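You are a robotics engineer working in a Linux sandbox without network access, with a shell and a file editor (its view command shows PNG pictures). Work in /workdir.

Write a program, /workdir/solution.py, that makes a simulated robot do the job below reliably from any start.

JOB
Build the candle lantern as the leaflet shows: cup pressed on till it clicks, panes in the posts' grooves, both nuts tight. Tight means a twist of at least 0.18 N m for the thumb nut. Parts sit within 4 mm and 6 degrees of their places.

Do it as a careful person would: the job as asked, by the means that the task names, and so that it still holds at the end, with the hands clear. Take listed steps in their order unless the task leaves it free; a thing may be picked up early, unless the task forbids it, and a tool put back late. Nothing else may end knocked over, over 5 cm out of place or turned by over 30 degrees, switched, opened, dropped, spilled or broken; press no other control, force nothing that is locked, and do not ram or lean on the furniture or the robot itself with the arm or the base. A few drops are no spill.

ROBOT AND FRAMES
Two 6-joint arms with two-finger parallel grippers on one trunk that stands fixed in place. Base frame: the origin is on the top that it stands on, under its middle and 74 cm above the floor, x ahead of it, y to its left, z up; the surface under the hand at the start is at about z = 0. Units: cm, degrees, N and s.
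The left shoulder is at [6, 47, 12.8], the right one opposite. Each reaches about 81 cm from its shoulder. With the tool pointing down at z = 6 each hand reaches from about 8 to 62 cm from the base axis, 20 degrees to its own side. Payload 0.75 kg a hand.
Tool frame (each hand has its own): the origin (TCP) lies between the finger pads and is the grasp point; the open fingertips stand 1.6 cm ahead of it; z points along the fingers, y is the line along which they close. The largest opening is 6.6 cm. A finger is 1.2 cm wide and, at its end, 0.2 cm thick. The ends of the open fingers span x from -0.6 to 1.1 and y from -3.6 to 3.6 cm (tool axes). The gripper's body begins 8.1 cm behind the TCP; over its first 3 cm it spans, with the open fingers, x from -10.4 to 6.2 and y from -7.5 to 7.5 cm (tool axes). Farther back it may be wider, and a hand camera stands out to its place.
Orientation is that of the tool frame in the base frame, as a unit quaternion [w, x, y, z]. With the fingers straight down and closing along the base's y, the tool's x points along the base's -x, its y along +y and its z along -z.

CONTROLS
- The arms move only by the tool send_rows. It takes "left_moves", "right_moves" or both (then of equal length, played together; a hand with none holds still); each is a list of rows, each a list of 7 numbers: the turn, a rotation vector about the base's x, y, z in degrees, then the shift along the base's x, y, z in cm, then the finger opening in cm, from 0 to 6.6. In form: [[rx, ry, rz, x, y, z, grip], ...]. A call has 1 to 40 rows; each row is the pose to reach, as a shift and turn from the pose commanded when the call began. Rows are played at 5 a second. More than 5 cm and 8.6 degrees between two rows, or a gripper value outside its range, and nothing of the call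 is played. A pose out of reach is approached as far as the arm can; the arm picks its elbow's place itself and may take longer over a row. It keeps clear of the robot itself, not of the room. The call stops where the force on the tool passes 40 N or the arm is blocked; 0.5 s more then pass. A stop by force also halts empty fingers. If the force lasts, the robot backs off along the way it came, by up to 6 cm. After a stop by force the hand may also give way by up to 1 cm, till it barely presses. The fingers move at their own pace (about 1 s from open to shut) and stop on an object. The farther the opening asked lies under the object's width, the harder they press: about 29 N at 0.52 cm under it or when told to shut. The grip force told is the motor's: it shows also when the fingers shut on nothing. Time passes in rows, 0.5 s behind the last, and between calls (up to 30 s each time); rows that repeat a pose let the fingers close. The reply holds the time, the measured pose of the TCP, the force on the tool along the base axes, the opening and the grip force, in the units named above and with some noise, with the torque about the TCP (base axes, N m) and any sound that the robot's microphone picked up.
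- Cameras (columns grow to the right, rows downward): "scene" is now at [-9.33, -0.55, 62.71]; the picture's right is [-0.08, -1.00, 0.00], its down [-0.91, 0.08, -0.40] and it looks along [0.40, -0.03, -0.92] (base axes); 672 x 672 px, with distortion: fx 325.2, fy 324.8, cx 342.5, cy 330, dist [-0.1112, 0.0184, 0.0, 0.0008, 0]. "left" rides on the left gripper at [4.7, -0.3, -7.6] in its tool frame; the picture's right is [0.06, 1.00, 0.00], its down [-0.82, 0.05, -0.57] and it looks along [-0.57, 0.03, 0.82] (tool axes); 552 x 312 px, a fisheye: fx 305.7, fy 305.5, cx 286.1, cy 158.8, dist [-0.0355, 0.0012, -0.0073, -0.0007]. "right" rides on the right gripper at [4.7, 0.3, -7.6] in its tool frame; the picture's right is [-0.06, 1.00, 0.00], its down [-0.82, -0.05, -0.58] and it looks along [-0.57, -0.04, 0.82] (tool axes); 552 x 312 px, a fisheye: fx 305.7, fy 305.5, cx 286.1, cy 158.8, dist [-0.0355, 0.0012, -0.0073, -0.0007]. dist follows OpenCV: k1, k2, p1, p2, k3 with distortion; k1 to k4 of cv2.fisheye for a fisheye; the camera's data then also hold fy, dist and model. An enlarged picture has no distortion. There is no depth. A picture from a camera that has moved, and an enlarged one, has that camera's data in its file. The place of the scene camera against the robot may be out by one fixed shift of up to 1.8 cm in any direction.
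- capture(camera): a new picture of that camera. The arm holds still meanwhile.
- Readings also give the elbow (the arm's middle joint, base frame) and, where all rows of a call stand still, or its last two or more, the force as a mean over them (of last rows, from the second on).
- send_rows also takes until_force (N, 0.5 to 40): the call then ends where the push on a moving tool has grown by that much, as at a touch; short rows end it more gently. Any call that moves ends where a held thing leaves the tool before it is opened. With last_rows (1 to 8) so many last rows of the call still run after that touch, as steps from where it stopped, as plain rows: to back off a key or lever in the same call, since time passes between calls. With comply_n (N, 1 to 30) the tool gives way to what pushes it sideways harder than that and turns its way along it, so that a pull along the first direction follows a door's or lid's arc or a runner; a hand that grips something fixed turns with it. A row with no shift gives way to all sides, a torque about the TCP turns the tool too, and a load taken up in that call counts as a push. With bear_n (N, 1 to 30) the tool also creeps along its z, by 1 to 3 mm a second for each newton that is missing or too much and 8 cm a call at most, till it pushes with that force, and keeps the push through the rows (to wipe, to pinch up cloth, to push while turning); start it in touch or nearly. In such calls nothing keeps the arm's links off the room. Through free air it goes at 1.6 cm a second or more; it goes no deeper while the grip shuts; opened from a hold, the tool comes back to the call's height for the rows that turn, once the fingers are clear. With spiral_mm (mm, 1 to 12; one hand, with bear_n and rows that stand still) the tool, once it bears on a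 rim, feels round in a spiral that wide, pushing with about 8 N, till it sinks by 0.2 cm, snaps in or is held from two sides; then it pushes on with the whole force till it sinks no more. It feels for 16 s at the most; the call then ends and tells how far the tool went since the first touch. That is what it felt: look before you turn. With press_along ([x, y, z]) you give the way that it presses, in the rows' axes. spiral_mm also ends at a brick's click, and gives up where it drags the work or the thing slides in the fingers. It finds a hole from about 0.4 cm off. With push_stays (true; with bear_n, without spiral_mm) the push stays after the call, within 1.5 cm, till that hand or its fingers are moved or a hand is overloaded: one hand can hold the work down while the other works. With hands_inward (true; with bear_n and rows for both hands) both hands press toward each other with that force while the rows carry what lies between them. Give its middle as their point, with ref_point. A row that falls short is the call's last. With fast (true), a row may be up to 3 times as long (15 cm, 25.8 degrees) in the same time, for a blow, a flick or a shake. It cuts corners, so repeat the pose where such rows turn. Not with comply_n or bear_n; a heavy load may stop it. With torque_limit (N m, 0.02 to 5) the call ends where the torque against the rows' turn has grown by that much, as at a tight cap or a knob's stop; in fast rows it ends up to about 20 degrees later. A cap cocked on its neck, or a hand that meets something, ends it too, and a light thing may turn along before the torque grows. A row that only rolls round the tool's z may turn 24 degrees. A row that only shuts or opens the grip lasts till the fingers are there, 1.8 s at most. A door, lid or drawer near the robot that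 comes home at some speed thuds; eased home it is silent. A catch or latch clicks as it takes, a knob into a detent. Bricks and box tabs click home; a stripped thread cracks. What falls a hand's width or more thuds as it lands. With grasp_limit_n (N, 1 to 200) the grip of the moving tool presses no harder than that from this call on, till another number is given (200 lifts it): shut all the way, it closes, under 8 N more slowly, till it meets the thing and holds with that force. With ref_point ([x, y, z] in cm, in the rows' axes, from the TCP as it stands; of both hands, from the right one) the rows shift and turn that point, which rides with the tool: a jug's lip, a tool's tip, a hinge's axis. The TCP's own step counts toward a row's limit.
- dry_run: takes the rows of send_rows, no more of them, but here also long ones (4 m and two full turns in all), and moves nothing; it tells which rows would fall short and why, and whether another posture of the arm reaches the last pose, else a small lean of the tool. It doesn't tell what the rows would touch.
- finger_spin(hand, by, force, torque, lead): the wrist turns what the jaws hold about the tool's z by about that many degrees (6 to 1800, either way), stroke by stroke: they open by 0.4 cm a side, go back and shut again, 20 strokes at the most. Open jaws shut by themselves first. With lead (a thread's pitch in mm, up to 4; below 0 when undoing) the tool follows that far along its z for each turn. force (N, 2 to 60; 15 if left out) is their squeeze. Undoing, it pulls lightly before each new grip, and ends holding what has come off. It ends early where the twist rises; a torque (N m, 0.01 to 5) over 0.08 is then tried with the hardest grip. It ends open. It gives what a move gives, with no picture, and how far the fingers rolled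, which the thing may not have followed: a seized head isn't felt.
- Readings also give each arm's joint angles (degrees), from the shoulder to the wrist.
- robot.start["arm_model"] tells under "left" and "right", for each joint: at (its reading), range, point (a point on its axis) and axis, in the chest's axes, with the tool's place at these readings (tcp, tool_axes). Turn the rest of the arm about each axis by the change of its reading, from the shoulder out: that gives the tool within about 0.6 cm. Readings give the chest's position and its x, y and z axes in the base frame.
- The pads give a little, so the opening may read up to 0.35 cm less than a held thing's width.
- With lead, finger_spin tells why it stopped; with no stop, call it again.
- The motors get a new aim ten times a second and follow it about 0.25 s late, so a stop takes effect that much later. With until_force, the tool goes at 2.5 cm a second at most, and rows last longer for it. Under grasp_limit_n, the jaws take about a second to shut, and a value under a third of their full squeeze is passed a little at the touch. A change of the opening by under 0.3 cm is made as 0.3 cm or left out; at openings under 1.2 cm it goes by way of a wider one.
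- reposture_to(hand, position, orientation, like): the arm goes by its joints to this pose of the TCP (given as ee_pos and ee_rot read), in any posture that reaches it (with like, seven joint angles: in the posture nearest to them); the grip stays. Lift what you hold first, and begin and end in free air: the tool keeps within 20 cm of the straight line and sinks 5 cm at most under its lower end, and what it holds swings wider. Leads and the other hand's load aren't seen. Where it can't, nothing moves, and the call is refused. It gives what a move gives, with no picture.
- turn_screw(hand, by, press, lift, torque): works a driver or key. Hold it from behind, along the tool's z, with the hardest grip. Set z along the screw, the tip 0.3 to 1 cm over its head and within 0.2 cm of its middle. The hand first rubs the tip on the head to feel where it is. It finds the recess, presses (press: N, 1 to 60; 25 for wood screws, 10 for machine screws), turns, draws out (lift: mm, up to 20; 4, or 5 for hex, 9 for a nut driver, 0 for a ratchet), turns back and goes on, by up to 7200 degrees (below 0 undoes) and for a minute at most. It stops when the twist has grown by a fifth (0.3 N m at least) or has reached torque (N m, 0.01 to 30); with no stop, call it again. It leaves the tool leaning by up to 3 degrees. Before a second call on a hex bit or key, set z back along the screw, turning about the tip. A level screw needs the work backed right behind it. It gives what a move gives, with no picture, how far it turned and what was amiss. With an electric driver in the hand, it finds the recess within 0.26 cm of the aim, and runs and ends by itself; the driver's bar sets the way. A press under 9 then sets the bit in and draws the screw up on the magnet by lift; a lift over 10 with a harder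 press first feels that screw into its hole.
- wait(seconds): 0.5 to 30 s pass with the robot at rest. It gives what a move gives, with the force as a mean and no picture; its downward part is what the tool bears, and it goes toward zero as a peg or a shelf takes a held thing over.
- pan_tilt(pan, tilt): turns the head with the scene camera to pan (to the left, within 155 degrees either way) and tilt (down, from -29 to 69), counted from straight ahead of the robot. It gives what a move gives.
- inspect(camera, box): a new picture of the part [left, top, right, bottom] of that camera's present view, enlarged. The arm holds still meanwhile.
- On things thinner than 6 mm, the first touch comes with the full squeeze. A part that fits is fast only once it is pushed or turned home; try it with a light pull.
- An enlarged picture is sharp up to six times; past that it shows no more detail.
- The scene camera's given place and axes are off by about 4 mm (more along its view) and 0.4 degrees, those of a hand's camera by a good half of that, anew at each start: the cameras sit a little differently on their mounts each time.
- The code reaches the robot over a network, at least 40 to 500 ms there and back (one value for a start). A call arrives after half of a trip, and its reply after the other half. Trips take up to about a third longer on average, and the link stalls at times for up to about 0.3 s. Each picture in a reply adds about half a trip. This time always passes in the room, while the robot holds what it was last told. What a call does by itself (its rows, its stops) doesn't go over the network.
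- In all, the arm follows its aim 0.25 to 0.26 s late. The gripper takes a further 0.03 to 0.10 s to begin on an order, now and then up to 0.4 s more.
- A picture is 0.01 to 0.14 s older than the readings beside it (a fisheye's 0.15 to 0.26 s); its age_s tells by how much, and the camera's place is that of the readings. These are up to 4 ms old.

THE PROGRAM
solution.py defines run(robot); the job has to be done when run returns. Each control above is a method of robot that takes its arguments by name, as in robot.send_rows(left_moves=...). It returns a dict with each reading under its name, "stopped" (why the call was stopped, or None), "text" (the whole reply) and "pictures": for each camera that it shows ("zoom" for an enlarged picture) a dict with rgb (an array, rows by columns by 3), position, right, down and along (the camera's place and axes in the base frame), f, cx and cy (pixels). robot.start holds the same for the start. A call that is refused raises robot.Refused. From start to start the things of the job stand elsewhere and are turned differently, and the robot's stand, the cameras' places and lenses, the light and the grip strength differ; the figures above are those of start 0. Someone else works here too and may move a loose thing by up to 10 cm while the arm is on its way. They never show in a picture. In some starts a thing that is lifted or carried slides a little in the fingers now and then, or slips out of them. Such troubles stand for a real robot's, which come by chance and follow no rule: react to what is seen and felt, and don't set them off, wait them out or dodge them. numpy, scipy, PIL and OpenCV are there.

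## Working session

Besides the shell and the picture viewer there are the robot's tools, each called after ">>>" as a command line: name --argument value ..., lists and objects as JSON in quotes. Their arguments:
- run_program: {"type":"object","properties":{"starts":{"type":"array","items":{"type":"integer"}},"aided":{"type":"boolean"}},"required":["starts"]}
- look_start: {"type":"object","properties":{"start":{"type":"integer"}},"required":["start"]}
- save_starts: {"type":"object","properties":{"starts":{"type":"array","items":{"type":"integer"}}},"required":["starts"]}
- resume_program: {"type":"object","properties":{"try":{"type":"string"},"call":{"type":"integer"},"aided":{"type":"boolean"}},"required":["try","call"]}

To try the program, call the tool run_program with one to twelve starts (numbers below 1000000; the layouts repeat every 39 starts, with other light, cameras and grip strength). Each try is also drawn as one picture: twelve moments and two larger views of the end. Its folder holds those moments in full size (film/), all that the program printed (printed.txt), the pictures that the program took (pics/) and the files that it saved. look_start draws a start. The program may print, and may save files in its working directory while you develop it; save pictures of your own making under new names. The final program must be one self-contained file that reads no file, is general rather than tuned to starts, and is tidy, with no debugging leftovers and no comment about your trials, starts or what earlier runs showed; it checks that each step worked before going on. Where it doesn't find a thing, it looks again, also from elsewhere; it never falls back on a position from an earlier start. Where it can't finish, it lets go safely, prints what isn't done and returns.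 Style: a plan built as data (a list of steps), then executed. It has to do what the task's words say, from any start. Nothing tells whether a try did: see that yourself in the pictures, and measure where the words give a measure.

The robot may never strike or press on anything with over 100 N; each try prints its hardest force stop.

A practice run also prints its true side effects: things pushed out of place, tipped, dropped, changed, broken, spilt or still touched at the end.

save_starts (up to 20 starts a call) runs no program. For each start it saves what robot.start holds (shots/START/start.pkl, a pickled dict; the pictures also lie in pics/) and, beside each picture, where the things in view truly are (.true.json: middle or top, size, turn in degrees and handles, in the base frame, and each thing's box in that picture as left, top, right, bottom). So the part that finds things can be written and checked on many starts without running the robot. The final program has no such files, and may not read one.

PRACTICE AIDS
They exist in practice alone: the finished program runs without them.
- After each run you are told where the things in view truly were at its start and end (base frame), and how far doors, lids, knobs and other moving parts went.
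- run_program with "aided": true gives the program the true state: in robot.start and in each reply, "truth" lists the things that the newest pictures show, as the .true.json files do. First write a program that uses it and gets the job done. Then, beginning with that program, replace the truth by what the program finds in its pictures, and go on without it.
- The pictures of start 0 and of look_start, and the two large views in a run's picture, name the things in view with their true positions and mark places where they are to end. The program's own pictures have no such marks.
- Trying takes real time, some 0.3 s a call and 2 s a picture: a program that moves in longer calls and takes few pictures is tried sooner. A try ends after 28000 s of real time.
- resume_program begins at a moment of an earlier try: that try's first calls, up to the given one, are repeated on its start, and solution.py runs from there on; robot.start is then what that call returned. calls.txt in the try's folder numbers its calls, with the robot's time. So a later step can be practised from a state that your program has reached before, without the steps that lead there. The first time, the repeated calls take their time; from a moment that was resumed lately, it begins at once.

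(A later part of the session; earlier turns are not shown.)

```bash
cd /workdir && cat src/j_job.py src/k_move.py
```

```text
# ---------------------------------------------------------------- knowing the table

PARKED = np.array([0.0, -20.0, 80.0, 0.0, 120.0, 0.0])


def bearing_of(arm, place):
    outward = place - arm.linkage.shoulder
    return np.degrees(np.arctan2(outward[1], outward[0]))


class Workshop:
    """The robot, and what it knows of the table."""

    def __init__(self, robot):
        self.rig = Rig(robot)
        self.left, self.right = self.arms = self.rig.arms
        self.things = [*self.arm_bodies(), *[arm.pedestal for arm in self.arms]]
        self.sight = Sight(self.rig, self.things)
        self.things.append(Body("mast", mast_shape(self.sight.head.place)))
        self.kit = [Part(kind) for kind in LARGE + SMALL]
        self.kit += [Part(*item, rack) for rack in self.kit for item in rack.kind.stock]
        self.deck, self.base, self.post_rack, self.pane_rack = self.kit[:4]

    def parts(self, *kinds):
        """The parts whose places are known."""
        return [part for part in self.kit if part in self.things and (part.kind in kinds or not kinds)]

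    def missing(self, *kinds):
        return [part for part in self.kit
                if part not in self.things and part.parent is None and (part.kind in kinds or not kinds)]

    def family(self, part):
        return [part, *[other for other in self.kit if other is not part and other.rides_on(part)]]

    def forget(self, part):
        self.things[:] = [thing for thing in self.things if not thing.rides_on(part)]

    def arm_bodies(self):
        return [body for arm in self.arms for body in (arm.hand, *arm.limbs)]

    def other(self, arm):
        return self.right if arm is self.left else self.left

    def glazier(self):
        """The arm by the pane rack, which also does most of the steps after the panes."""
        return min(self.arms, key=lambda arm: length(self.pane_rack.place - arm.linkage.shoulder))

    def space(self, arm, without=(), also=(), **options):
        return Space(arm, [thing for thing in (*self.things, *also) if thing not in without], **options)

    def go(self, arm, joints, stride=3.5):
        if joints is None:
            raise Trouble(f"the {arm.side} hand does not reach")
        self.rig.travel({arm: self.space(arm).route(joints)}, stride)

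    def park(self, *arms):
        for arm in arms or self.arms:
            if np.abs(arm.joints - PARKED).max() > 4:
                self.go(arm, PARKED)

    def wake(self):
        """Take the hands up and aside, learn where their cameras sit, and turn the head to the table."""
        paths = {}
        for arm in self.arms:
            foot, outward = arm.linkage.shoulder * [1, 1, 0], (arm.hand.place - arm.linkage.shoulder) * [1, 1, 0]
            raised = arm.linkage.solve(pose(foot + outward * min(1, 41 / length(outward)) + 31 * Z, arm.hand.pose[:3, :3]))
            paths[arm] = [arm.joints if raised is None else raised, PARKED]
        self.rig.travel(paths, 3.0)
        for arm in self.arms:
            self.sight.find_fingers(arm, [View(self.rig.robot.start["pictures"][arm.side], arm.camera),
                                          self.sight.view(arm)])
        self.sight.turn_head(0, 62)

    def survey(self):
        view = self.sight.view()
        if self.sight.table is None:
            self.sight.find_table(view)
        self.look_for(None, view, *LARGE)
        if self.sight.find_head(self.parts(*LARGE)) < self.sight.GOOD:
            raise Trouble("the large parts are not where they seemed")
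        self.look_for(None, view)
        posts = self.parts(CORNER_POST)
        view = self.sight.view(None, outline_points(posts or [self.base]))
        for post in posts:
            self.sight.find_grooves(view, post)

    def look_for(self, arm, view, *kinds):
        for part in self.missing(*kinds):
            if self.sight.find(arm, view, self.family(part), part.kind.leans if part.home else (0,)):
                self.things += self.family(part)

    def look_round(self):
        """Check that the things stand where they stood, and look for those that do not."""
        view = self.sight.view()
        for part in self.parts():
            if part.parent is None and not self.sight.still_there(view, self.family(part)):
                self.forget(part)
        self.look_for(None, view)

    def search(self, *kinds):
        """Look for missing parts: with the head, then with each hand's camera from above."""
        if self.missing(*kinds):
            self.park()
            self.look_round()
        for x, y in ((50, -20), (30, -42), (50, -42), (20, -14), (50, 28), (48, 6), (22, 22)):
            if self.missing(*kinds):
                arm = self.left if y > 0 else self.right
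                self.park(self.other(arm))
                for joints in self.viewpoints(arm, np.array([x, y, 0.0]), [0], (-15, 0, 15, 30)):
                    self.go(arm, joints)
                    self.look_for(arm, self.sight.view(arm))

    def hunt(self, part):
        """Look, with the head and a hand's camera together, round the place where a part has left the fingers."""
        place = part.place * [1, 1, 0]
        arms = sorted(self.arms, key=lambda arm: length(place - arm.linkage.shoulder))
        for arm, shift in (*product(arms, [0 * X]), *product(arms[:1], ring(13, 0, sides=4))):
            self.park(self.other(arm))
            arm.opening = WIDE
            for joints in self.viewpoints(arm, place + shift, [0], (25, 10, 40, -5, 55)):
                self.go(arm, joints)
                views = [self.sight.view(arm), self.sight.view(None, place + shift + oblong(18, 18, 3))]
                spy(self, arm, views, part)
                if Hunt(self.sight, views, part).find(arm):
                    self.things.append(part)
                    return

    def viewpoints(self, arm, target, rolls, tilts=(10, 25, 40, 55)):
        """Postures from which the arm's camera looks at a point, one for each roll of the tool."""
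        space, bearing = self.space(arm), bearing_of(arm, target)
        for roll in rolls:
            for tilt, distance in product(tilts, (32, 36, 40)):
                axes = hand_down(bearing, tilt) @ rot(roll * Z)
                place = target - axes @ (distance * np.array([-0.45, 0, 0.89]) + arm.mount[:3, 3])
                joints = arm.linkage.solve(pose(place, axes))
                if place[2] > 16 and space.clearance(joints) >= FAR - 0.5:
                    yield joints
                    break

    def calibrate(self):
        """Learn the errors of both arms by looking, from several sides, at large things whose poses are known."""
        for arm in self.arms:
            self.park(self.other(arm))
            anchors = sorted(self.parts(BASE, TOP_FRAME, PANE_RACK), key=lambda part: (
                part is not self.base, length(part.place - arm.linkage.shoulder)))
            looks = 0
            for anchor, rolls in zip(anchors, ((0, -80, 80, 160), (0, 90))):
                for joints in self.viewpoints(arm, anchor.place + 3 * Z, rolls):
                    self.go(arm, joints)
                    looks += bool(self.sight.measure(arm, [self.sight.view(arm)], [anchor], [on_table(anchor, 0.05, 0.1)]))
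            if looks < 4:
                raise Trouble(f"the {arm.side} camera does not see the parts where the head saw them")
        shift = np.mean([arm.linkage.errors[10:13] for arm in self.arms], 0) * [1, 1, 0]
        for body in (self.sight.head, *[thing for thing in self.things if thing.name == "leaflet"], *self.kit):
            if body.parent is None:
                body.pose = shifted(body.pose, -shift)
        for arm in self.arms:
            arm.linkage.errors[10:13] -= shift
            arm.stand(arm.joints)


# ---------------------------------------------------------------- moving parts about

TILTS = (0, 15, -15, 30, -30, 42)
LEANS = (0, 6, -6, 12, -12)
LANTERN = lantern_shape()


class Way:
    """How a part gets somewhere: by which arm, with which pose of the tool on it, and to which pose."""

    def __init__(self, cost, part, arm, grip, goal):
        self.cost, self.part, self.arm, self.grip, self.goal = cost, part, arm, grip, goal


def cheapest(ways):
    return min((way for way in ways if way and way.cost < np.inf), key=lambda way: way.cost, default=None)


class Mover(Workshop):

    def grip_cost(self, space, kind, tool, rise):
        """How awkward it is to have the tool at a part, and to come and go there; infinite where it cannot be."""
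        postures = []
        if abs(tool[2, 1]) > 0.12 or apply(tool, space.hand.cloud)[:, 2].min() < 0.1:
            return np.inf
        for frame in (tool, kind.clear_of(tool), shifted(tool, rise * Z)):
            postures.append(space.linkage.solve(frame))
            if postures[-1] is None or abs(postures[-1][5] - postures[0][5]) > 45:
                return np.inf
        clearance = min(space.clearance(joints, table=False) for joints in postures)
        if clearance < 0.2:
            return np.inf
        cramped = max(0, 12.5 - length((apply(tool, space.hand.cloud) - space.linkage.shoulder)[:, :2]).min())
        failures = sum(length(offset(tool, other) * [1, 1, 1, 0.1, 0.1, 0.1]) < 2 for other in space.arm.failed)
        return 1 / clearance + (postures[0][5] / 180)**2 + (postures[0][3] / 45)**2 + cramped / 2 + failures

    def way(self, part, goal, rise=2.5, tilts=LEANS):
        """The best way to take a part from where it stands to goal, turned any way that looks the same."""
        kind, ways = part.kind, []
        for arm in self.arms:
            space, costs = self.space(arm, [part, *self.arm_bodies()], opening=kind.opening), {}

            def cost(tool, height):
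                key = (np.round(tool, 2) + 0.0).tobytes()
                if key not in costs:
                    costs[key] = self.grip_cost(space, kind, tool, height)
                return costs[key]

            for tilt in tilts:
                for grip in kind.grips(tilt):
                    taking = cost(part.pose @ grip, self.lift_for(part)) + (tilt / 20)**2
                    for turn in np.arange(0, 360, kind.period) if taking < np.inf else ():
                        turned = goal @ flat(0, 0, turn)
                        ways.append(Way(taking + cost(turned @ grip, rise), part, arm, grip, turned))
                if cheapest(way for way in ways if way.arm is arm):
                    break
        return cheapest(ways)

    def takes(self, arm, part, frame, site):
        """Whether an arm could take a part at this pose from straight above, with the lantern built at a site."""
        space = self.space(arm, [part, *self.arm_bodies(), *self.family(self.base)],
                           [Body("lantern", LANTERN, site)], opening=part.kind.opening)
        return any(self.grip_cost(space, part.kind, frame @ grip, 2.5) < 1.5 for grip in part.kind.grips(0))

    def gets_at(self, part, also=()):
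        """Whether some hand can take a part where it stands, also among further things."""
        spaces = [self.space(arm, [part, *self.arm_bodies()], also, opening=part.kind.opening) for arm in self.arms]
        return any(self.grip_cost(space, part.kind, part.pose @ grip, 2.5) < np.inf
                   for tilt in TILTS for space in spaces for grip in part.kind.grips(tilt))

    def lift_for(self, part):
        return 2.5 if part.parent is None else 3.5

    # ------------------------------------------------------------ taking and letting go

    def spot(self, arm, part, shift):
        """Look with an arm's camera at a part that stands on the table or in a rack."""
        if part.parent is None:
            bodies, loose = self.family(part), [on_table(part, shift, 4 * shift)]
        else:
            bodies, loose = [part, part.parent], [Loose(part, 0.05, 1.0), on_table(part.parent, shift / 2, shift)]
        view = self.sight.view(arm)
        if not self.sight.measure(arm, [view], bodies, loose):
            raise Trouble(f"the {part.name} is not where it was")
        if part.kind is CORNER_POST and self.sight.find_grooves(view, part):
            raise Trouble("the post's grooves face another way")

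    def hover(self, arm, tools):
        """Go to the first of these poses that is in reach and clear of things."""
        self.park(self.other(arm))
        space = self.space(arm)
        postures = [arm.linkage.solve(tool, Linkage.STRETCH + 0.4) for tool in tools]
        self.go(arm, next((joints for joints in postures if space.clearance(joints) > 0.5), postures[-1]))

    def pick(self, way):
        part, arm, grip = way.part, way.arm, way.grip
        kind, rig = part.kind, self.rig
        arm.opening = kind.opening
        self.hover(arm, [kind.clear_of(part.pose @ grip, spare) for spare in (4.5, 3.0, 1.8, 0.8)])
        self.spot(arm, part, 0.6)
        arm.failed.append(part.pose @ grip)
        rig.slide(arm, kind.clear_of(part.pose @ grip, 0.5))
        rig.settle(arm, kind.clear_of(part.pose @ grip, 0.5), within=0.15)
        self.spot(arm, part, 0.15)
        tool = part.pose @ grip
        rig.slide(arm, tool @ pose(-0.8 * Z), 1.0)
        if rig.creep(arm, tool, step=0.4, way=tool[:3, 2]) > 0.4:
            raise Trouble(f"the fingers do not get round the {part.name}")
        rig.settle(arm, tool, within=0.1)
        self.close_on(arm, part, grip)

    def close_on(self, arm, part, grip):
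        """Shut the fingers on a part, and lift it."""
        kind, rig = part.kind, self.rig
        rig.grip([arm], 0.0)
        if not kind.width * 0.7 - 0.12 < arm.width < kind.width + 0.3:
            raise Trouble(f"the fingers missed the {part.name}")
        del arm.failed[-1:]
        lift, held_at = self.lift_for(part), pose(kind.point)
        slack = offset(inv(arm.hand.pose) @ part.pose @ grip @ held_at, held_at) * [1, 0, 1, 0, 1, 0]
        part.grip, part.home = grip, (part.parent, part.local)
        part.parent, arm.held = arm.hand, part
        part.local = moved(held_at, slack) @ inv(held_at) @ inv(grip)
        rig.slide(arm, shifted(arm.hand.pose, lift * Z), 0.8)

    def in_hand(self, arm, slack=1.0):
        """The held part, as loose as the fingers leave it."""
        part = arm.held
        pivot = apply(inv(part.local), part.kind.point)
        return Loose(part, np.array([0.15, 0.04, 0.15]) * slack, np.array([0.4, 1.5, 0.4]) * slack, pivot,
                     arm.hand.pose[:3, :3])

    def sunk(self, part):
        """How far a held part has slid down from where it was gripped."""
        return (apply(inv(part.local), part.kind.point) - apply(part.grip, part.kind.point))[2]

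    def look_in_hand(self, arm):
        """Find how the held part lies in the fingers, where it may have slid down, swung or sagged."""
        part, pivot = arm.held, pose(arm.held.kind.point)
        points, first, down = outline_points([part]), part.local, -part.pose[2, :3]
        views = [self.sight.view(arm), self.sight.view(None, np.r_[points, points - part.kind.overlap * Z])]
        places = [first @ pose(drop * down) for drop in np.arange(0, part.kind.overlap, 0.9) - self.sunk(part)]
        quality = self.sight.likeliest(views, part, places, lambda: self.in_hand(arm, 2.5))
        best = part.local
        for swing in [angle * side * axis for angle in (9, 18) for axis in (Y, X * 0.7) for side in (1, -1)]:
            if quality > 0.66:
                break
            places = [pivot @ pose(axes=rot(swing)) @ inv(pivot) @ best @ pose(drop * down) for drop in (0, 1.2, -1.2)]
            quality = self.sight.likeliest(views, part, [part.local, *places], lambda: self.in_hand(arm, 2.5))
        log('INHAND', part.name, 'sunk %.2f' % self.sunk(part), offset(part.local, first), round(quality, 2))
        if quality < 0.4:
            part.local = first
            raise Trouble(f"the {part.name} is not to be seen in the fingers")

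    def bring(self, arm, goal):
        """Take the held part near a goal, with room under it in case it slides, and look how it lies."""
        part, sag = arm.held, arm.held.kind.overlap - self.sunk(arm.held) - 0.8
        self.park(self.other(arm))
        inward = unit((arm.linkage.shoulder - goal[:3, 3]) * [1, 1, 0])
        for room in (max(sag, 1.5), 0.0):
            space = self.space(arm, sag=room)
            postures = (arm.linkage.solve(shifted(goal, aside * inward + rise * Z) @ inv(part.local))
                        for aside in range(0, 21, 4) for rise in (room + 1.5, room + 0.5, room / 2, 0.0))
            try:
                route = space.route(next(joints for joints in postures if space.clearance(joints) > 1.2))
            except (Trouble, StopIteration):
                continue
            self.rig.travel({arm: route}, 3.5)
            break
        self.look_in_hand(arm)

    def lower(self, arm, goal):
        """Bring the held part down at goal till it rests there."""
        part = arm.held

        def tool(height):
            return shifted(goal, height * Z) @ inv(part.local)

        self.bring(arm, shifted(goal, 3.5 * Z))
        self.hover(arm, [tool(3.5), tool(2.5)])
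        self.rig.creep(arm, tool(0.8), part.local[:3, 3], 1.0)
        self.rig.creep(arm, tool(-1.0), part.local[:3, 3], 0.25)

    def release(self, arm, parent=None):
        part = arm.held
        part.attach(parent)
        arm.held = None
        self.rig.grip([arm], part.kind.opening)
        self.rig.slide(arm, part.kind.clear_of(arm.hand.pose), 1.0)

    def put_down(self, arm, goal):
        part = arm.held
        self.lower(arm, goal)
        self.release(arm)
        part.pose = shifted(goal, (part.place - goal[:3, 3]) * [1, 1, 0])
        self.spot(arm, part, 0.4)

    def grip_anew(self, arm):
        """Stand the held part on the table, and slide the eased fingers back to where they had gripped it."""
        part, rig, space = arm.held, self.rig, self.space(arm, [arm.held])
        spots = (spot @ part.kind.resting(np.eye(3)) for spot in self.free_spots(part, arm))
        spot = next((spot for spot in spots if all(self.grip_cost(space, part.kind, spot @ grip, 3.5) < 3
                                                   for grip in (part.grip, inv(part.local)))), None)
        if spot is None:
            raise Trouble(f"there is no room to grip the {part.name} anew")
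        self.lower(arm, spot)
        tool = part.pose @ part.grip
        rig.grip([arm], 0.0, grasp_limit_n=1.5)
        try:
            rig.creep(arm, tool, step=0.4)
        finally:
            rig.grip([arm], 0.0, grasp_limit_n=200)
        part.local = inv(part.grip)
        rig.slide(arm, shifted(arm.hand.pose, 2.5 * Z), 0.8)

    # ------------------------------------------------------------ making room

    def free_spots(self, part, arm, keep_out=()):
        """Poses on the table where a part is in nobody's way and within an arm's easy reach, nearest first."""
        middle = 0.44 * self.other(self.glazier()).pedestal.place + 0.56 * self.glazier().pedestal.place + 10 * X
        places = np.mgrid[8:52:2.0, -50:50:2.0, 0:1].reshape(3, -1).T
        reach = arm.linkage.stretch(places + (part.kind.height + 4) * Z)
        easy = (reach < 57.5) & (length((places - arm.linkage.shoulder)[:, :2]) > 24)
        crowding = (17 + part.shape.bounds[1][0] / 1.5 - length(places - middle)).clip(0)
        costs = length(places - part.place) + 8 * crowding + 3 * (reach - 53).clip(0)
        others = [(thing.shape.block_around if isinstance(thing, Part) else thing.shape, thing.pose)
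                  for thing in self.things if thing not in (part, *self.arm_bodies())]
        others += [(BASE.shape.block_around, frame) for frame in keep_out]
        for place in places[easy][np.argsort(costs[easy])]:
            for turn in [0] if part.kind.round else (0, 45, 90, 135):
                frame = flat(*place[:2], yaw_of(part.pose) + turn)
                if self.sight.over_table(place, 8) and all(gap(part.shape.block_around, frame, *other) > 2.9
                                                           for other in others):
                    yield frame

    def shift(self, part, arm, keep_out=()):
        """Move a part to a free spot at which an arm can take it; keep_out are poses that the base will pass."""
        ways, tried = [], []
        for goal in self.free_spots(part, arm, keep_out):
            if (all(length(goal[:3, 3] - place) > 3.5 for place in tried)
                    and self.takes(arm, part, goal, keep_out[-1] if keep_out else self.base.pose)):
                tried.append(goal[:3, 3])
                ways.append(self.way(part, goal, tilts=TILTS))
                if len(tried) == 20 or (cheapest(ways) and cheapest(ways).cost < 2 + len(tried) / 3):
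                    break
        way = cheapest(ways)
        if not way:
            raise Trouble(f"there is no way to move the {part.name}")
        log('SHIFT', part.name, way.arm.side, round(way.cost, 1), part.place[:2].round(), way.goal[:2, 3])
        self.pick(way)
        self.put_down(way.arm, way.goal)

    def tipping_grips(self, space, part, frame, lean, after):
        """The grips on a part at a pose that suit a turn from one lean to another, each with its cost."""
        tilts = [side * ((lean + after) / 2 + more) for more in (0, 14, -14) for side in (1, -1)]
        for tool in (frame @ grip for tilt in tilts for grip in part.kind.grips(tilt)):
            if abs(tool[2, 1]) < 0.1:
                tool = shifted(tool, np.clip(0.2 - apply(tool, space.hand.cloud)[:, 2].min(), 0, 0.7) * Z)
                cost = self.grip_cost(space, part.kind, tool, 2.5) + 1 + tool[2, 2]
                if cost < np.inf:
                    yield cost, inv(frame) @ tool

    def tippings(self, arm, part, lean, after):
        """Ways for an arm to take a part that lies at a lean, and to put it down at another."""
        space = self.space(arm, [part, *self.arm_bodies()], opening=part.kind.opening)
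        spots = list(islice(self.free_spots(part, arm), 0, 100, 20))
        grips = sorted(self.tipping_grips(space, part, part.pose, lean, after), key=lambda item: item[0])
        for (taking, grip), turn in product(grips[:6], {lean - after, after - lean}):
            axes = part.pose[:3, :3] @ rot(turn * grip[:3, 1])
            if abs(lean_of(axes) - after) < 5 and axes[2] @ grip[:3, 2] < -0.4:
                for spot, yaw in product(spots, range(0, 360, 45)):
                    goal = flat(*spot[:2, 3], yaw) @ part.kind.resting(axes)
                    cost = taking + self.grip_cost(space, part.kind, goal @ grip, 3.5)
                    if after and cost < 6:
                        onward = self.tipping_grips(space, part, goal, after, part.kind.next_lean(after))
                        cost += next(onward, [6])[0]
                    yield Way(cost + 6 * (after == lean) + 6 * (cost >= 6), part, arm, grip, goal)

    def stand_up(self, part):
        """Right a fallen part: it is gripped aslant and put down slanting the other way, if need be after a turn."""
        for _ in range(4):
            lean = min(part.kind.leans, key=lambda lean: abs(lean - lean_of(part.pose)))
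            way = cheapest(way for arm in self.arms for after in (part.kind.next_lean(lean), lean)
                           for way in self.tippings(arm, part, lean, after))
            if not way:
                break
            log('STAND', part.name, way.arm.side, round(way.cost, 1), lean, lean_of(way.goal).round(), part.place, way.goal[:3, 3])
            self.pick(way)
            self.put_down(way.arm, way.goal)
            if not part.fallen():
                return
        raise Trouble(f"there is no way to stand the {part.name} up")

    def put_back(self, arm):
        parent, local = arm.held.home
        self.lower(arm, local if parent is None else parent.pose @ local)
        self.release(arm, parent)

    # ------------------------------------------------------------ moving the base

    def look_at_base(self, arm):
        views = [self.sight.view(None, outline_points([self.base]))] + ([self.sight.view(arm)] if arm else [])
        if not self.sight.measure(arm, views, self.family(self.base), [on_table(self.base, 0.4, 1.5)]):
            raise Trouble("the base is not where it should be")

    def carry_base(self, carry):
        rig, base = self.rig, self.base
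        for arm in self.arms:
            arm.opening = 3.0
            self.go(arm, arm.linkage.solve(carry.tool(arm, base.pose) @ pose(-5.5 * Z)))
            self.look_at_base(arm)
        for arm in self.arms:
            self.look_at_base(arm)
            rig.slide(arm, carry.tool(arm, base.pose))
            rig.settle(arm, carry.tool(arm, base.pose), within=0.1)
        rig.grip(self.arms, 0.0)
        if any(abs(arm.width - 0.5) > 0.3 for arm in self.arms):
            raise Trouble("the fingers missed a rod")
        poses, paths = carry.poses, {}
        for arm in self.arms:
            slack = inv(carry.tool(arm, poses[0])) @ arm.hand.pose
            paths[arm] = [arm.linkage.solve(carry.tool(arm, frame) @ slack, 60) for frame in poses[1:]]
            if any(joints is None for joints in paths[arm]):
                raise Trouble(f"the {arm.side} hand does not reach")
        for leg, stride, end in ((slice(1), 0.5, 1), (slice(1, -1), 1.2, -2), (slice(-1, None), 0.4, -1)):
            rig.travel({arm: path[leg] for arm, path in paths.items()}, stride)
            base.pose = poses[end]
        rig.travel({arm: path[-1:] for arm, path in paths.items()})
        rig.grip(self.arms, 3.0)
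        rig.travel({arm: [arm.linkage.solve(arm.hand.pose @ pose(-5.5 * Z))] for arm in self.arms}, 1.0)
        self.look_at_base(None)


class Carry:
    """A way for both hands to carry the base, each by the top of a rod, to another site."""

    HOLDS = sorted(product((0, -25, 25), (35, 22, 52, 68)), key=lambda hold: abs(hold[0]) / 2 + abs(hold[1] - 35))

    def __init__(self, shop, site, side, turn, lift, turning):
        self.shop, self.site, self.turn, self.lift = shop, site, turn, lift
        self.sides, self.holds = dict(zip(shop.arms, (side, -side))), {}
        start, (early, late) = shop.base.pose, turning
        shift = site[:3, 3] - start[:3, 3]
        shares = np.linspace(0, 1, int(length(shift) / 2.5 + abs(turn) / 10) + 2)
        high = [moved(start, np.r_[shift * share + lift * Z, turn * np.clip((share - early) / (late - early), 0, 1) * Z])
                for share in shares]
        self.poses = [start, *high, shifted(high[-1], -lift * Z)]

    @classmethod
    def options(cls, shop, site):
        """The left hand takes the rod that ends up on its side."""
        turns = [(side, yaw_of(site) % 180 - 90 - wrap(yaw_of(shop.base.pose) - 90 * side)) for side in (1, -1)]
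        for lift, (side, turn), turning in product((1.5, 3.5, 6.0), sorted(turns, key=lambda item: abs(item[1])),
                                                   ((0, 1), (0.5, 1), (0, 0.5))):
            if abs(turn) < 130:
                yield cls(shop, site, side, turn, lift, turning)

    def tool(self, arm, base_pose, hold=None):
        """The tool at its rod; a hold is the fingers' heading against the arm's own, and their tilt."""
        place, (heading, tilt) = apply(base_pose, (self.sides[arm] * ROD, 0, ROD_TOP - 1.5)), hold or self.holds[arm]
        return pose(place, hand_down(bearing_of(arm, place) + heading, tilt)) @ pose((-PAD, 0, -0.2))

    def in_the_way(self):
        """The things that the base would come too near."""
        shop, found = self.shop, []
        for thing in shop.things:
            if thing not in shop.arm_bodies() and not thing.rides_on(shop.base):
                gaps = [gap(BASE.shape, frame, thing.shape, thing.pose) for frame in self.poses]
                if gaps[-1] < 1.3 or min(gaps[2:-1]) < min(1.2, gaps[1] - 0.05):
                    found.append(thing)
        return found

    def tracks(self, arm, without):
        """The holds that an arm can keep all the way, each with the poses of its tool."""
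        shop, load, ends = self.shop, self.shop.family(self.shop.base), [self.poses[0], self.poses[-1]]
        space = shop.space(arm, [*load, *without, *shop.arm_bodies()], opening=3.0)
        for hold in self.HOLDS:
            tools = ([self.tool(arm, frame, hold) @ pose(-5.5 * Z) for frame in ends]
                     + [self.tool(arm, frame, hold) for frame in self.poses])
            if (all(arm.linkage.allowed(arm.linkage.joints_told(tool, 57.5), 8) for tool in tools)
                    and all(gap(space.hand, tool, part.shape, frame @ part.local) > 0.5
                            for frame, tool in zip(ends + self.poses, tools) for part in load[1:])
                    and all(space.clearance(arm.linkage.solve(tool)) > 1.0 for tool in tools)):
                yield hold, tools

    def find_holds(self, without):
        """Choose holds with which the hands keep clear of each other; gives whether there are any."""
        hand, (left, right) = hand_shape(3.0), self.shop.arms
        for (one, tools), (other, others) in product(*[islice(self.tracks(arm, without), 5) for arm in (left, right)]):
            if all(gap(hand, a, hand, b) > 1.5 for a, b in zip(tools, others)):
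                self.holds = {left: one, right: other}
                return True
        return False
```

```bash
cd /workdir && cat src/l_build.py src/m_plan.py
```

```text
# ---------------------------------------------------------------- building

class Seat:
    """A part's place on the base, and the heights over it at which the part has to find its way in."""

    def __init__(self, name, kind, frame, entries, guides=(), thread=0.0):
        self.name, self.kind, self.frame, self.entries = name, kind, frame, entries
        self.thread = thread  # how far over the seat a thread may stop the part
        self.guides = guides  # other seats, each with a point of its part that leads into this one
        self.part, self.turn = None, np.eye(4)
        self.swing = None     # of a nut: the hand's heading on the base, and the roll that it has room for
        self.rise = entries[0] + 1.0

    def stretch(self, arm, sites):
        """How far an arm has to stretch over the seat, with the base at a site or at each of many."""
        height = self.kind.depth + max(self.rise, self.kind.overlap + 0.8)
        points = np.c_[apply(self.frame, self.kind.points) + height * Z, np.ones(len(self.kind.points))]
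        return arm.linkage.stretch(np.swapaxes(sites @ points.T, -1, -2)[..., :3]).min(-1)


PROBES = 0.09 * np.array([(0, 0, 0), (0, 0, 0), (0, 1, 0), (0, -1, 0), (1, 0, 0), (-1, 0, 0), (1, 1, 0), (-1, -1, 0)])
TIGHT = 0.23  # the twist, in N m and with the wrist's friction, that a tight nut resists
FIRM = 0.28   # the twist that a nut is given, if the fingers do not slip first
SHORT = 0.09  # how far over the strap a nut waits for the other
AJAR = 3.4    # the opening in which the fingers go back round a nut


def movable(thing):
    return isinstance(thing, Part) and thing.kind in SMALL and thing.parent is None


class Builder(Mover):

    def __init__(self, robot):
        super().__init__(robot)
        self.seated, self.stopped_over = [], False
        self.under_way = None, None, None  # the arm, the seat and the part

    def spare(self, kind):
        """The known parts of a kind that are not built in yet."""
        return [part for part in self.parts(kind) if part not in self.seated]

    def lift_for(self, part):
        if part.parent is self.base:
            return max(2.5, {GLASS: 18.0, CORNER_POST: 5.0}.get(part.kind, 0) - part.place[2])
        return super().lift_for(part)

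    # ------------------------------------------------------------ a site for the base

    def arms_for(self, seat, site=None):
        """The arms that reach a seat at a site and, for a part that cannot stand on the table, also its rack."""
        racked = [part for part in self.spare(seat.kind) if part.parent in self.parts(POST_RACK, PANE_RACK)]
        return [arm for arm in self.arms if (site is None or seat.stretch(arm, site) < Linkage.STRETCH)
                and all(arm.linkage.stretch(part.place + 12 * Z) < 62 for part in racked)]

    def site_costs(self, sites, seats):
        """For each site: how hard the arms must stretch, and how many parts would have to change hands."""
        costs = np.zeros(len(sites))
        for seat in seats:
            parts, options = self.spare(seat.kind), [np.full(len(sites), np.inf)]
            for arm in self.arms_for(seat):
                stretch = seat.stretch(arm, sites)
                strain = np.where((stretch > 35) & (stretch < 58.7), 0.4 * (stretch - 57.5).clip(0), np.inf)
                handed = parts and all(arm.linkage.stretch(part.place + 6 * Z) > 58 for part in parts)
                options.append(strain + bool(handed) * (3.0 if seat.kind is TOP_FRAME else 1.2))
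            costs += np.min(options, 0)
        return costs

    def reaches(self, site, seats):
        """Whether the hands have room at all these seats with the base at a site."""
        start, self.base.pose = self.base.pose, site
        loose = [part for part in self.parts() if part.kind in SMALL and part.parent is None]
        try:
            for seat in seats:
                tools = [site @ seat.frame @ flat(0, 0, turn) @ grip for grip in seat.kind.grips(0)
                         for turn in ([0] if len(seat.kind.holds) > 4 else np.arange(0, 360, seat.kind.period))]
                spaces = [self.space(arm, loose + self.arm_bodies(), opening=seat.kind.opening)
                          for arm in self.arms_for(seat, site)]
                if not any(self.grip_cost(space, seat.kind, tool, seat.rise) < np.inf for space in spaces for tool in tools):
                    return False
            return True
        finally:
            self.base.pose = start

    def sites(self, seats):
        """Sites from which the seats can be filled, those that make the least work first."""
        others = [thing for thing in self.things if thing not in self.arm_bodies() and not thing.rides_on(self.base)]
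        grid = np.mgrid[16:42:1.5, -24:24:1.0, 15:180:15].reshape(3, -1).T
        costs = self.site_costs(np.array([flat(*site) for site in grid]), seats)
        costs += (length(grid[:, :2] - self.base.place[:2]) / 100 + (19 - grid[:, 0]).clip(0) / 10
                  + np.abs(wrap(grid[:, 2] - yaw_of(self.base.pose), 180)) / 400)
        for k, thing in product(np.flatnonzero(costs < np.inf), others):
            room = gap(BASE.shape, flat(*grid[k]), thing.shape, thing.pose) if costs[k] < np.inf else FAR
            costs[k] += (FAR - room) / 20 if room > (1.4 if movable(thing) else 2.5) else 1.0 if movable(thing) else np.inf
        taken = []
        for k in np.argsort(costs)[:np.sum(costs < np.inf)]:
            if all(length((grid[k] - other) * [1, 1, 0.1]) > 2.5 for other in taken):
                taken.append(grid[k])
                yield flat(*grid[k])

    def best_carry(self, site, loose):
        """The carry to a site that needs the fewest of the loose parts cleared away: its cost, itself and those."""
        best = np.inf, None, None
        hemmed = [part for part in loose if length(part.place - site[:3, 3]) < 26
                  and not any(self.takes(arm, part, part.pose, site) for arm in self.arms)
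                  and any(self.takes(arm, part, part.pose, flat(99, 0)) for arm in self.arms)]
        for carry in Carry.options(self, site):
            blocking = list(dict.fromkeys(carry.in_the_way() + hemmed))
            cost = len(blocking) + carry.lift / 5
            if cost < best[0] and set(blocking) <= set(loose) and carry.find_holds(blocking):
                best = cost, carry, blocking
        return best

    def choose_carry(self, sites, seats):
        """Of the first few sites that the base can be carried to, the best: cost, carry and what is in its way."""
        carries, loose = [], [part for part in self.parts() if movable(part) and self.gets_at(part)]
        for count, site in enumerate(sites):
            cost, carry, blocking = self.best_carry(site, loose) if self.reaches(site, seats) else (np.inf, None, None)
            if carry:
                carries.append((cost + self.site_costs(site[None], seats)[0] + count / 20, carry, blocking))
            if len(carries) == 4 or count == 24:
                break
        return min(carries, key=lambda item: item[0], default=(np.inf, None, None))

    def place_base(self, seats):
        """Bring the base to where the hands can fill these seats from straight above, or to a stop on the way."""
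        cost, carry, blocking = self.choose_carry(self.sites(seats), seats)
        stops = sorted((flat(*stop) for stop in product((20, 24, 28, 32), (-4, 1, 6, 11), (60, 90, 120))),
                       key=lambda stop: length(offset(stop, flat(25, 3, 80)) * [1, 1, 0, 0, 0, 0.2]))
        if cost > 5 and not self.stopped_over:
            self.stopped_over = True
            cost, carry, blocking = min((cost, carry, blocking), self.choose_carry(stops, []), key=lambda item: item[0])
        if not carry:
            raise Trouble("the base cannot be brought within reach")
        log('CARRY', round(cost, 1), carry.site[:2, 3], yaw_of(carry.site).round(), round(carry.turn), carry.lift, list(carry.holds.values()), [b.name for b in blocking])
        for part in sorted(blocking, key=lambda part: -part.kind.height):
            wanted = [arm for seat in seats if seat.kind is part.kind for arm in self.arms_for(seat, carry.site)]
            nearest = min(wanted or [self.glazier()], key=lambda arm: length(part.place - arm.linkage.shoulder))
            self.shift(part, nearest, carry.poses)
        self.park()
        self.carry_base(carry)

    def make_room(self):
        """Move the tall parts that the posts would keep the hands from."""
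        posts = Body("posts", rack_shape(SOCKET + 1.1, SOCKET + 1.1, BOARD + POST + TENON), self.base.pose)
        for part in self.parts(STRAP, HOOD):
            if not part.fallen() and not self.gets_at(part, [posts]) and self.gets_at(part):
                self.shift(part, self.glazier())

    # ------------------------------------------------------------ putting a part in

    def pose_of(self, seat):
        """A seat's pose in the room, shifted and turned along with the parts that lead into it."""
        frame = seat.frame
        if seat.guides:
            drawn = np.array([apply(guide.frame @ guide.turn, point) for guide, point in seat.guides])
            found = np.array([apply(guide.part.local, point) for guide, point in seat.guides])
            turn = np.degrees(np.cross(unit(drawn[1] - drawn[0]), unit(found[1] - found[0]))[2])
            frame = moved(frame, np.r_[(found - drawn).mean(0)[:2], 0, 0, 0, turn])
        return self.base.pose @ frame @ seat.turn

    def shaky(self, parts):
        """Parts of the lantern, as loose as they sit in it."""
        play = {CORNER_POST: (0.03, 1.5), TOP_FRAME: (0.04, 0.2), HOOD: (0.05, 0.5), STRAP: (0.06, 0.4), NUT: (0.03, 0)}
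        return [Loose(part, (shift, shift, 0.02), (0.1, 0.1, turn))
                for part in parts if part.kind in play for shift, turn in [play[part.kind]]]

    def work_views(self, arm, part):
        deck = self.deck if self.deck.parent is self.base else self.base
        return [self.sight.view(arm), self.sight.view(None, outline_points([part, deck]))]

    def look_at_work(self, arm, part, slack, views=None):
        """Fit a part, held or put in, and the lantern to pictures from the hand and from the head."""
        others = [other for other in self.family(self.base) if other is not part]
        views = views or self.work_views(arm, part)
        for _ in range(2):
            loose = [self.in_hand(arm, slack) if part is arm.held else Loose(part, 0.15 * slack, 1.5 * slack),
                     on_table(self.base, 0.15 * slack, 0.5 * slack), *self.shaky(others)]
            if self.sight.measure(arm, views, [part, *others], loose, least=0.4, rest=0.4):
                return
            self.sight.measure(None, views, others, [on_table(self.base, 0.8, 3)])
        raise Trouble(f"the {part.name} or the lantern is not where it should be")

    def hardest(self, seats):
        """Of the seats that are still empty, the one that is hardest to reach."""
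        return max((seat for seat in seats if seat.part is None), key=lambda seat: min(
            [seat.stretch(arm, self.base.pose) for arm in self.arms_for(seat)] or [0]))

    def take(self, way, seat):
        seat.turn = inv(self.base.pose @ seat.frame) @ way.goal
        self.under_way = way.arm, seat, way.part
        self.pick(way)

    def fetch(self, seats, stage):
        """Get a part for one of the seats into a hand that reaches that seat.

        Where no hand has a way, the base is stood elsewhere for the rest of the stage, or the part is brought nearer.
        """
        kind = seats[0].kind
        self.search(*LARGE, *[kind] * (not self.spare(kind)))
        for part in filter(Part.fallen, self.parts()):
            self.stand_up(part)
        self.stopped_over = False
        for _ in range(5):
            seat, parts = self.hardest(seats), self.spare(kind)
            if not parts or self.missing(BASE):
                raise Trouble(f"no {kind.name if self.base in self.things else 'base'} is to be seen")
            way = cheapest(self.way(part, self.base.pose @ seat.frame, seat.rise) for part in parts)
            if way:
                log('WAY', seat.name, way.arm.side, round(way.cost, 1))
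                return self.take(way, seat)
            rest = [seat for seat in stage if seat.part is None]
            if not self.reaches(self.base.pose, rest) and not any(part.kind is TOP_FRAME for part in self.seated):
                self.place_base(rest)
            elif self.arms_for(seat, self.base.pose) and parts[0].parent is None:
                self.shift(*min(product(parts, self.arms_for(seat, self.base.pose)),
                                key=lambda pair: pair[1].linkage.stretch(pair[0].place)))
        raise Trouble(f"there is no way to bring the {kind.name} to its seat")

    def insert(self, arm, seat):
        """Lower the held part through the seat's entries, feeling for them, until it rests."""
        rig, part = self.rig, arm.held

        def tool(height, shift=np.zeros(3)):
            return self.pose_of(seat) @ pose(shift + height * Z) @ inv(part.local)

        for _ in range(3):
            self.bring(arm, self.pose_of(seat) @ pose(seat.rise * Z))
            reached = all(arm.linkage.solve(tool(height), Linkage.STRETCH + 0.4) is not None for height in (0, seat.rise))
            if reached and self.sunk(part) < 0.55 * part.kind.overlap:
                break
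            self.grip_anew(arm)
        self.hover(arm, [tool(seat.rise + more) for more in (0.8, 0)])
        self.look_at_work(arm, part, 1.0)
        rig.slide(arm, tool(seat.entries[0] + 0.7), 0.5)
        for entry in seat.entries:
            for probe in PROBES:
                if rig.creep(arm, tool(entry + 0.5), part.local[:3, 3], 0.4) > 0.6:
                    raise Trouble(f"the {part.name} meets something on its way in")
                self.look_at_work(arm, part, 0.4)
                left = rig.creep(arm, tool(entry - 0.45, probe), part.local[:3, 3])
                if 0.15 <= left < 0.9 and part.kind is TOP_FRAME:
                    rig.rub(arm, tool(entry), 0.22, 3.0)
                    left = rig.creep(arm, tool(entry - 0.45), part.local[:3, 3])
                log('entry', entry, left, offset(part.pose, self.pose_of(seat)))
                if left < 0.15:
                    break
                rig.slide(arm, tool(entry + 0.7), 0.5)
            else:
                raise Trouble(f"the {part.name} does not go in")
        rig.creep(arm, tool(min(0.5 + seat.thread, entry - 0.4)), part.local[:3, 3], 0.8, 12)
        left = rig.creep(arm, tool(-0.6), part.local[:3, 3], 0.2)
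        log('seated', left - 0.6, offset(part.pose, self.pose_of(seat)))

    def click_home(self, arm):
        """Press the held part down, harder and harder, till it clicks."""
        rig, joints = self.rig, arm.joints
        for force in (8, 13, 18, 22, 26, 29, 31):
            if "snap" in rig.heard or rig.push(arm, joints, force):
                break
            log('press', force, arm.force, arm.hand.place - arm.linkage.real(joints)[:3, 3], arm.joints - joints)
        rig.ease(arm)
        if "snap" not in rig.heard:
            raise Trouble(f"the {arm.held.name} does not click")

    def install(self, seats, stage):
        """Fill one of these seats; stage are all the seats that are filled with the base at one site."""
        arm, seat, part = self.under_way
        if part not in self.parts() or part.parent not in (self.base, arm.hand):
            self.under_way = None, None, None
            self.fetch(seats, stage)
        elif not arm.held and not self.sits(seat, part):
            way = self.way(part, self.base.pose @ seat.frame, seat.rise)
            if not way:
                raise Trouble(f"there is no way to take the {part.name} out again")
            self.take(way, seat)
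        arm, seat, part = self.under_way
        if arm.held:
            self.rig.heard = ""
            self.insert(arm, seat)
            if seat.kind is CUP:
                self.click_home(arm)
                part.pose = self.pose_of(seat)
            self.release(arm, self.base)
            views = self.work_views(arm, part)
            if not self.sits(seat, part):
                places = [part.local, inv(self.base.pose) @ self.pose_of(seat) @ pose(0.65 * seat.thread * Z)]
                self.sight.likeliest(views, part, places, lambda: Loose(part, 0.15, 1.5))
            self.look_at_work(arm, part, 1.0, views)
        log('DONE', seat.name, offset(part.pose, self.pose_of(seat)))
        if not self.sits(seat, part):
            raise Trouble(f"the {part.name} does not sit right")
        seat.part, self.under_way = part, (None, None, None)
        self.seated.append(part)

    def sits(self, seat, part, screwed=False):
        miss = offset(part.pose, self.pose_of(seat))
        miss[2] -= np.clip(miss[2], 0, 0 if screwed else seat.thread)
        return length(miss[:3]) < 0.35 and length(miss[3:5] if part.kind.round else miss[3:]) < 5

    # ------------------------------------------------------------ screwing

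    def roll_room(self, arm, seat):
        """The heading, on the base, in the middle of the widest roll that the hand has at a nut; and that roll."""
        place = apply(self.base.pose @ seat.frame, 2.2 * Z)
        space, bearing = self.space(arm, [seat.part, *self.arm_bodies()], opening=AJAR), bearing_of(arm, place)
        joints = arm.linkage.solve(pose(place, hand_down(bearing)))
        if joints is not None:
            rolls = np.arange(-160, 161, 5)
            room = np.array([space.clearance(joints + roll * np.eye(6)[5]) for roll in rolls])
            for span in (80, 70, 60, 50, 40):
                least = np.lib.stride_tricks.sliding_window_view(room, span // 5 + 1).min(1)
                if least.max() > 0.2:
                    return bearing - rolls[least.argmax()] - span / 2 - yaw_of(self.base.pose), span
        raise Trouble(f"the {arm.side} hand has no room to turn the {seat.name}")

    def nut_grip(self, seat, roll=0.0, inset=0.0):
        """The tool at a nut, which lies inset along the pads from the axis of the roll."""
        heading = yaw_of(self.base.pose) + seat.swing[0]
        return pose(seat.part.place + 2.0 * Z + inset * rot(heading * Z) @ X, hand_down(heading - roll))

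    def reach_nut(self, seat):
        """Bring the open fingers round a nut; gives the arm and its roll."""
        arm = min(self.arms, key=lambda arm: seat.stretch(arm, self.base.pose))
        seat.swing = seat.swing or self.roll_room(arm, seat)
        if length(arm.hand.place - self.nut_grip(seat)[:3, 3]) > 0.7:
            self.back_off(arm)
            arm.opening = AJAR
            self.hover(arm, [NUT.clear_of(self.nut_grip(seat), 1.5)])
            self.look_at_work(arm, seat.part, 1.0)
            self.rig.slide(arm, self.nut_grip(seat))
        return arm, seat.swing[1]

    def wind_up(self, arm, seat, inset):
        """Centre the open fingers on a nut, at the start of their roll."""
        tool, arm.opening = self.nut_grip(seat, -seat.swing[1] / 2, inset), AJAR
        self.rig.slide(arm, tool, 4.0)
        self.rig.settle(arm, tool)
        self.rig.ease(arm)

    def gap_under(self, seat):
        return apply(inv(self.deck.pose), seat.part.place)[2] - FRAME - FOOT

    def run_down(self, seat):
        """Run a nut down in quick strokes till it is just short of the strap."""
        arm, span = self.reach_nut(seat)
        stroke = [(0, 0.0), *[(span / 4, 0.0)] * 4, (0, 0.0), (0, AJAR), *[(-span / 4, AJAR)] * 4]
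        advance = PITCH * span / 360
        for _ in range(12):
            strokes = min(6, round((self.gap_under(seat) - SHORT) / advance))
            log('screw', seat.name, round(self.gap_under(seat), 2), span)
            if strokes < 2:
                return
            self.wind_up(arm, seat, PAD / 3)
            for count in ((strokes + 1) // 2, strokes // 2):
                if self.rig.roll(arm, stroke * count + [(0, AJAR)] * 2):
                    raise Trouble(f"the {seat.name} does not turn freely")
            seat.part.local = shifted(seat.part.local, -strokes * advance * Z)
            self.look_at_work(arm, seat.part, 0.7)
        raise Trouble(f"the {seat.name} does not run down")

    def twist(self, arm, span, limit):
        """A stroke in steps, till the nut resists a twist of limit or slides off the pads.

        Gives the twist after each step, and whether the nut has stayed between the pads.
        """
        felt, rolled, held = [0.0], 0, True
        while rolled < span and felt[-1] < limit and held:
            step = min(10 if felt[-1] > limit - 0.06 else 20, span - rolled)
            if self.rig.roll(arm, [(0, 0.0), (step, 0.0), (0, 0.0), (0, 0.0)]):
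                raise Trouble("the fingers lose the nut")
            rolled, held = rolled + step, arm.width > NUT.width - 0.27
            felt.append(arm.moment[2])
        log('   twist', limit, rolled, np.array(felt[1:]), 'w', arm.width)
        self.rig.roll(arm, [(0, AJAR), *[(-rolled / 4, AJAR)] * 4, (0, AJAR), (0, AJAR)])
        return felt[1:], held

    def screw_home(self, seat):
        """Tighten a nut; gives whether it was tight already."""
        (arm, span), peaks = self.reach_nut(seat), []
        for stroke in range(14):
            self.wind_up(arm, seat, PAD)
            felt, held = self.twist(arm, span, FIRM if stroke else TIGHT)
            if not stroke and max(felt[:2]) >= TIGHT:
                return True
            seat.part.local = shifted(seat.part.local, -np.clip(self.gap_under(seat), 0, PITCH * span / 360) * Z)
            peaks.append(max(felt))
            if stroke % 4 == 3 or not held:
                self.look_at_work(arm, seat.part, 0.7 if held else 2.0)
            if peaks[-1] >= FIRM or sum(peak >= TIGHT for peak in peaks) == 3:
                return False
        raise Trouble(f"the {seat.name} does not get tight")

    def tighten(self, seats):
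        """Tighten the nuts by turns, as each eases the other, till one is found to be tight already."""
        for visit, seat in enumerate(seats * 4):
            if self.screw_home(seat) and visit:
                return
        raise Trouble("the nuts do not stay tight")

    # ------------------------------------------------------------ trouble, and the end

    def back_off(self, arm):
        """Draw a hand out of the work: an empty one along its fingers, a full one upward."""
        if arm.held and arm.width < arm.held.kind.width * 0.5:
            self.forget(arm.held)
            arm.held.attach(None)
            arm.held = None
        if not arm.held and arm.opening < arm.width + 0.3 and arm.opening < WIDE:
            self.rig.grip([arm], min(arm.width + 1.0, WIDE))
        for _ in range(10):
            way = Z if arm.held else -arm.hand.pose[:3, 2]
            path = arm.line(shifted(arm.hand.pose, 2 * way))
            if path is None or self.space(arm).clearance(arm.joints) > 1.2:
                break
            self.rig.drive({arm: path}, 0.8)

    def look_below(self, part):
        """Look whether a part that has left the fingers has dropped back into its rack, or on into its seat."""
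        (parent, local), (_, seat, taken), lost_at = part.home, self.under_way, part.pose
        places = [(parent, parent.pose @ local)] if parent else []
        if taken is part:
            places += [(self.base, self.pose_of(seat) @ pose(height * Z)) for height in (0.65 * seat.thread, *seat.entries)]
        for part.parent, part.pose in places:
            if length((part.pose - lost_at)[:2, 3]) < 2 and self.sight.measure(
                    None, [self.sight.view(None, outline_points([part]))], [part], [Loose(part, 0.1, 1.5)]):
                self.things.append(part)
                return
        part.parent, part.pose = None, lost_at

    def regroup(self, afresh):
        """Draw the hands back and look round; a held part is put back to start afresh, or if it has no seat to go to."""
        for arm in self.arms:
            self.back_off(arm)
        self.park(*[arm for arm in self.arms if not arm.held])
        for part in self.missing():
            if part.home:
                self.look_below(part)
        if self.sight.table is not None:
            self.look_round()
        for arm in self.arms:
            if arm.held and (afresh or arm.held not in self.under_way):
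                self.put_back(arm)

    def finish(self, seats):
        """Take the hands away, and see that each part sits where it belongs."""
        for arm in self.arms:
            self.back_off(arm)
        self.park()
        parts = self.family(self.base)
        view = self.sight.view(None, outline_points(parts))
        fit = Fit([view], parts, [on_table(self.base, 0.3, 1), *self.shaky(parts)], self.sight.screens()).search()
        log('FINISH', [(part.name, round(fit.quality(part), 2), round(fit.seen[part])) for part in parts])
        if fit.quality() < self.sight.GOOD:
            raise Trouble("the lantern does not look right")
        for seat in seats:
            if not self.sits(seat, seat.part, screwed=True):
                raise Trouble(f"the {seat.name} does not sit right")

    def give_up(self):
        """Put what is held back where it was taken from, and take the hands away."""
        self.regroup(True)
        self.park()


# ---------------------------------------------------------------- the plan

def make_plan():
    """The steps, each a name, a method of the builder and its arguments, in the leaflet's order."""
    top, deck = BOARD + POST, BOARD + POST + FRAME
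    cup = Seat("cup", CUP, flat(0, 0, 0, BOARD), [0.7])
    candle = Seat("candle", CANDLE, flat(0, 0, 0, BOARD + 1.4), [2.0])
    posts = [Seat(f"post {k + 1}", CORNER_POST, flat(a * SOCKET, b * SOCKET, 180 + 90 * k, BOARD), [TENON])
             for k, (a, b) in enumerate(CORNERS)]
    panes = [Seat(f"pane {k + 1}", GLASS, flat(0, 0, 90 * k) @ flat(0, SOCKET, 0, BOARD), [POST + TENON, POST],
                  [(posts[k], (0.7, 0, POST)), (posts[(k + 1) % 4], (0, 0.7, POST))]) for k in range(4)]
    frame = Seat("top frame", TOP_FRAME, flat(0, 0, 0, top), [ROD_TOP - top, TENON])
    hood = Seat("hood", HOOD, flat(0, 0, 0, deck - 0.8), [0.8], [(frame, 3 * X), (frame, -3 * X)])
    strap = Seat("strap", STRAP, flat(0, 0, 0, deck), [ROD_TOP - deck])
    nuts = [Seat(f"nut {k + 1}", NUT, flat(x, 0, 0, deck + FOOT), [ROD_TOP - deck - FOOT], thread=1.0)
            for k, x in enumerate((ROD, -ROD))]
    lower, upper = [cup, candle, *posts], [*panes, frame, hood, strap, *nuts]
    return [
        ("clear the view", Builder.wake),
        ("find the parts", Builder.survey),
        ("learn the arms' errors", Builder.calibrate),
        ("find the hidden parts", Builder.search),
        ("press the cup on", Builder.install, [cup], lower),
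        ("put the candle in", Builder.install, [candle], lower),
        ("make room round the base", Builder.make_room),
        *[(f"put post {k + 1} in", Builder.install, posts, lower) for k in range(4)],
        *[(f"slide pane {k + 1} in", Builder.install, panes, upper) for k in range(4)],
        ("put the top frame on", Builder.install, [frame], upper),
        ("put the hood in", Builder.install, [hood], upper),
        ("put the strap on", Builder.install, [strap], upper),
        *[(f"set nut {k + 1} on its rod", Builder.install, nuts, upper) for k in range(2)],
        # A nut tightened alone would lever the frame off the posts, so both are run down first.
        *[(f"run nut {k + 1} down", Builder.run_down, nuts[k]) for k in range(2)],
        ("tighten the nuts", Builder.tighten, nuts[::-1]),
        ("check the lantern", Builder.finish, lower + upper),
    ]


def carry_out(builder, step, tries=7):
    """Do a step, regrouping after each trouble; gives whether it is done."""
    name, action, *arguments = step
    for attempt in range(tries):
        try:
            if attempt:
                builder.regroup(afresh=attempt % 3 == 0)
            action(builder, *arguments)
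            return True
        except (Trouble, builder.rig.robot.Refused) as trouble:
            print(f"{name}: {trouble}")
    return False


def run(robot):
    builder, plan = Builder(robot), make_plan()
    for number, step in enumerate(plan):
        if not carry_out(builder, step):
            carry_out(builder, ("let go", Builder.give_up), 2)
            print("not done:", "; ".join(name for name, *_ in plan[number:]))
            return
    print("the lantern is built")
```

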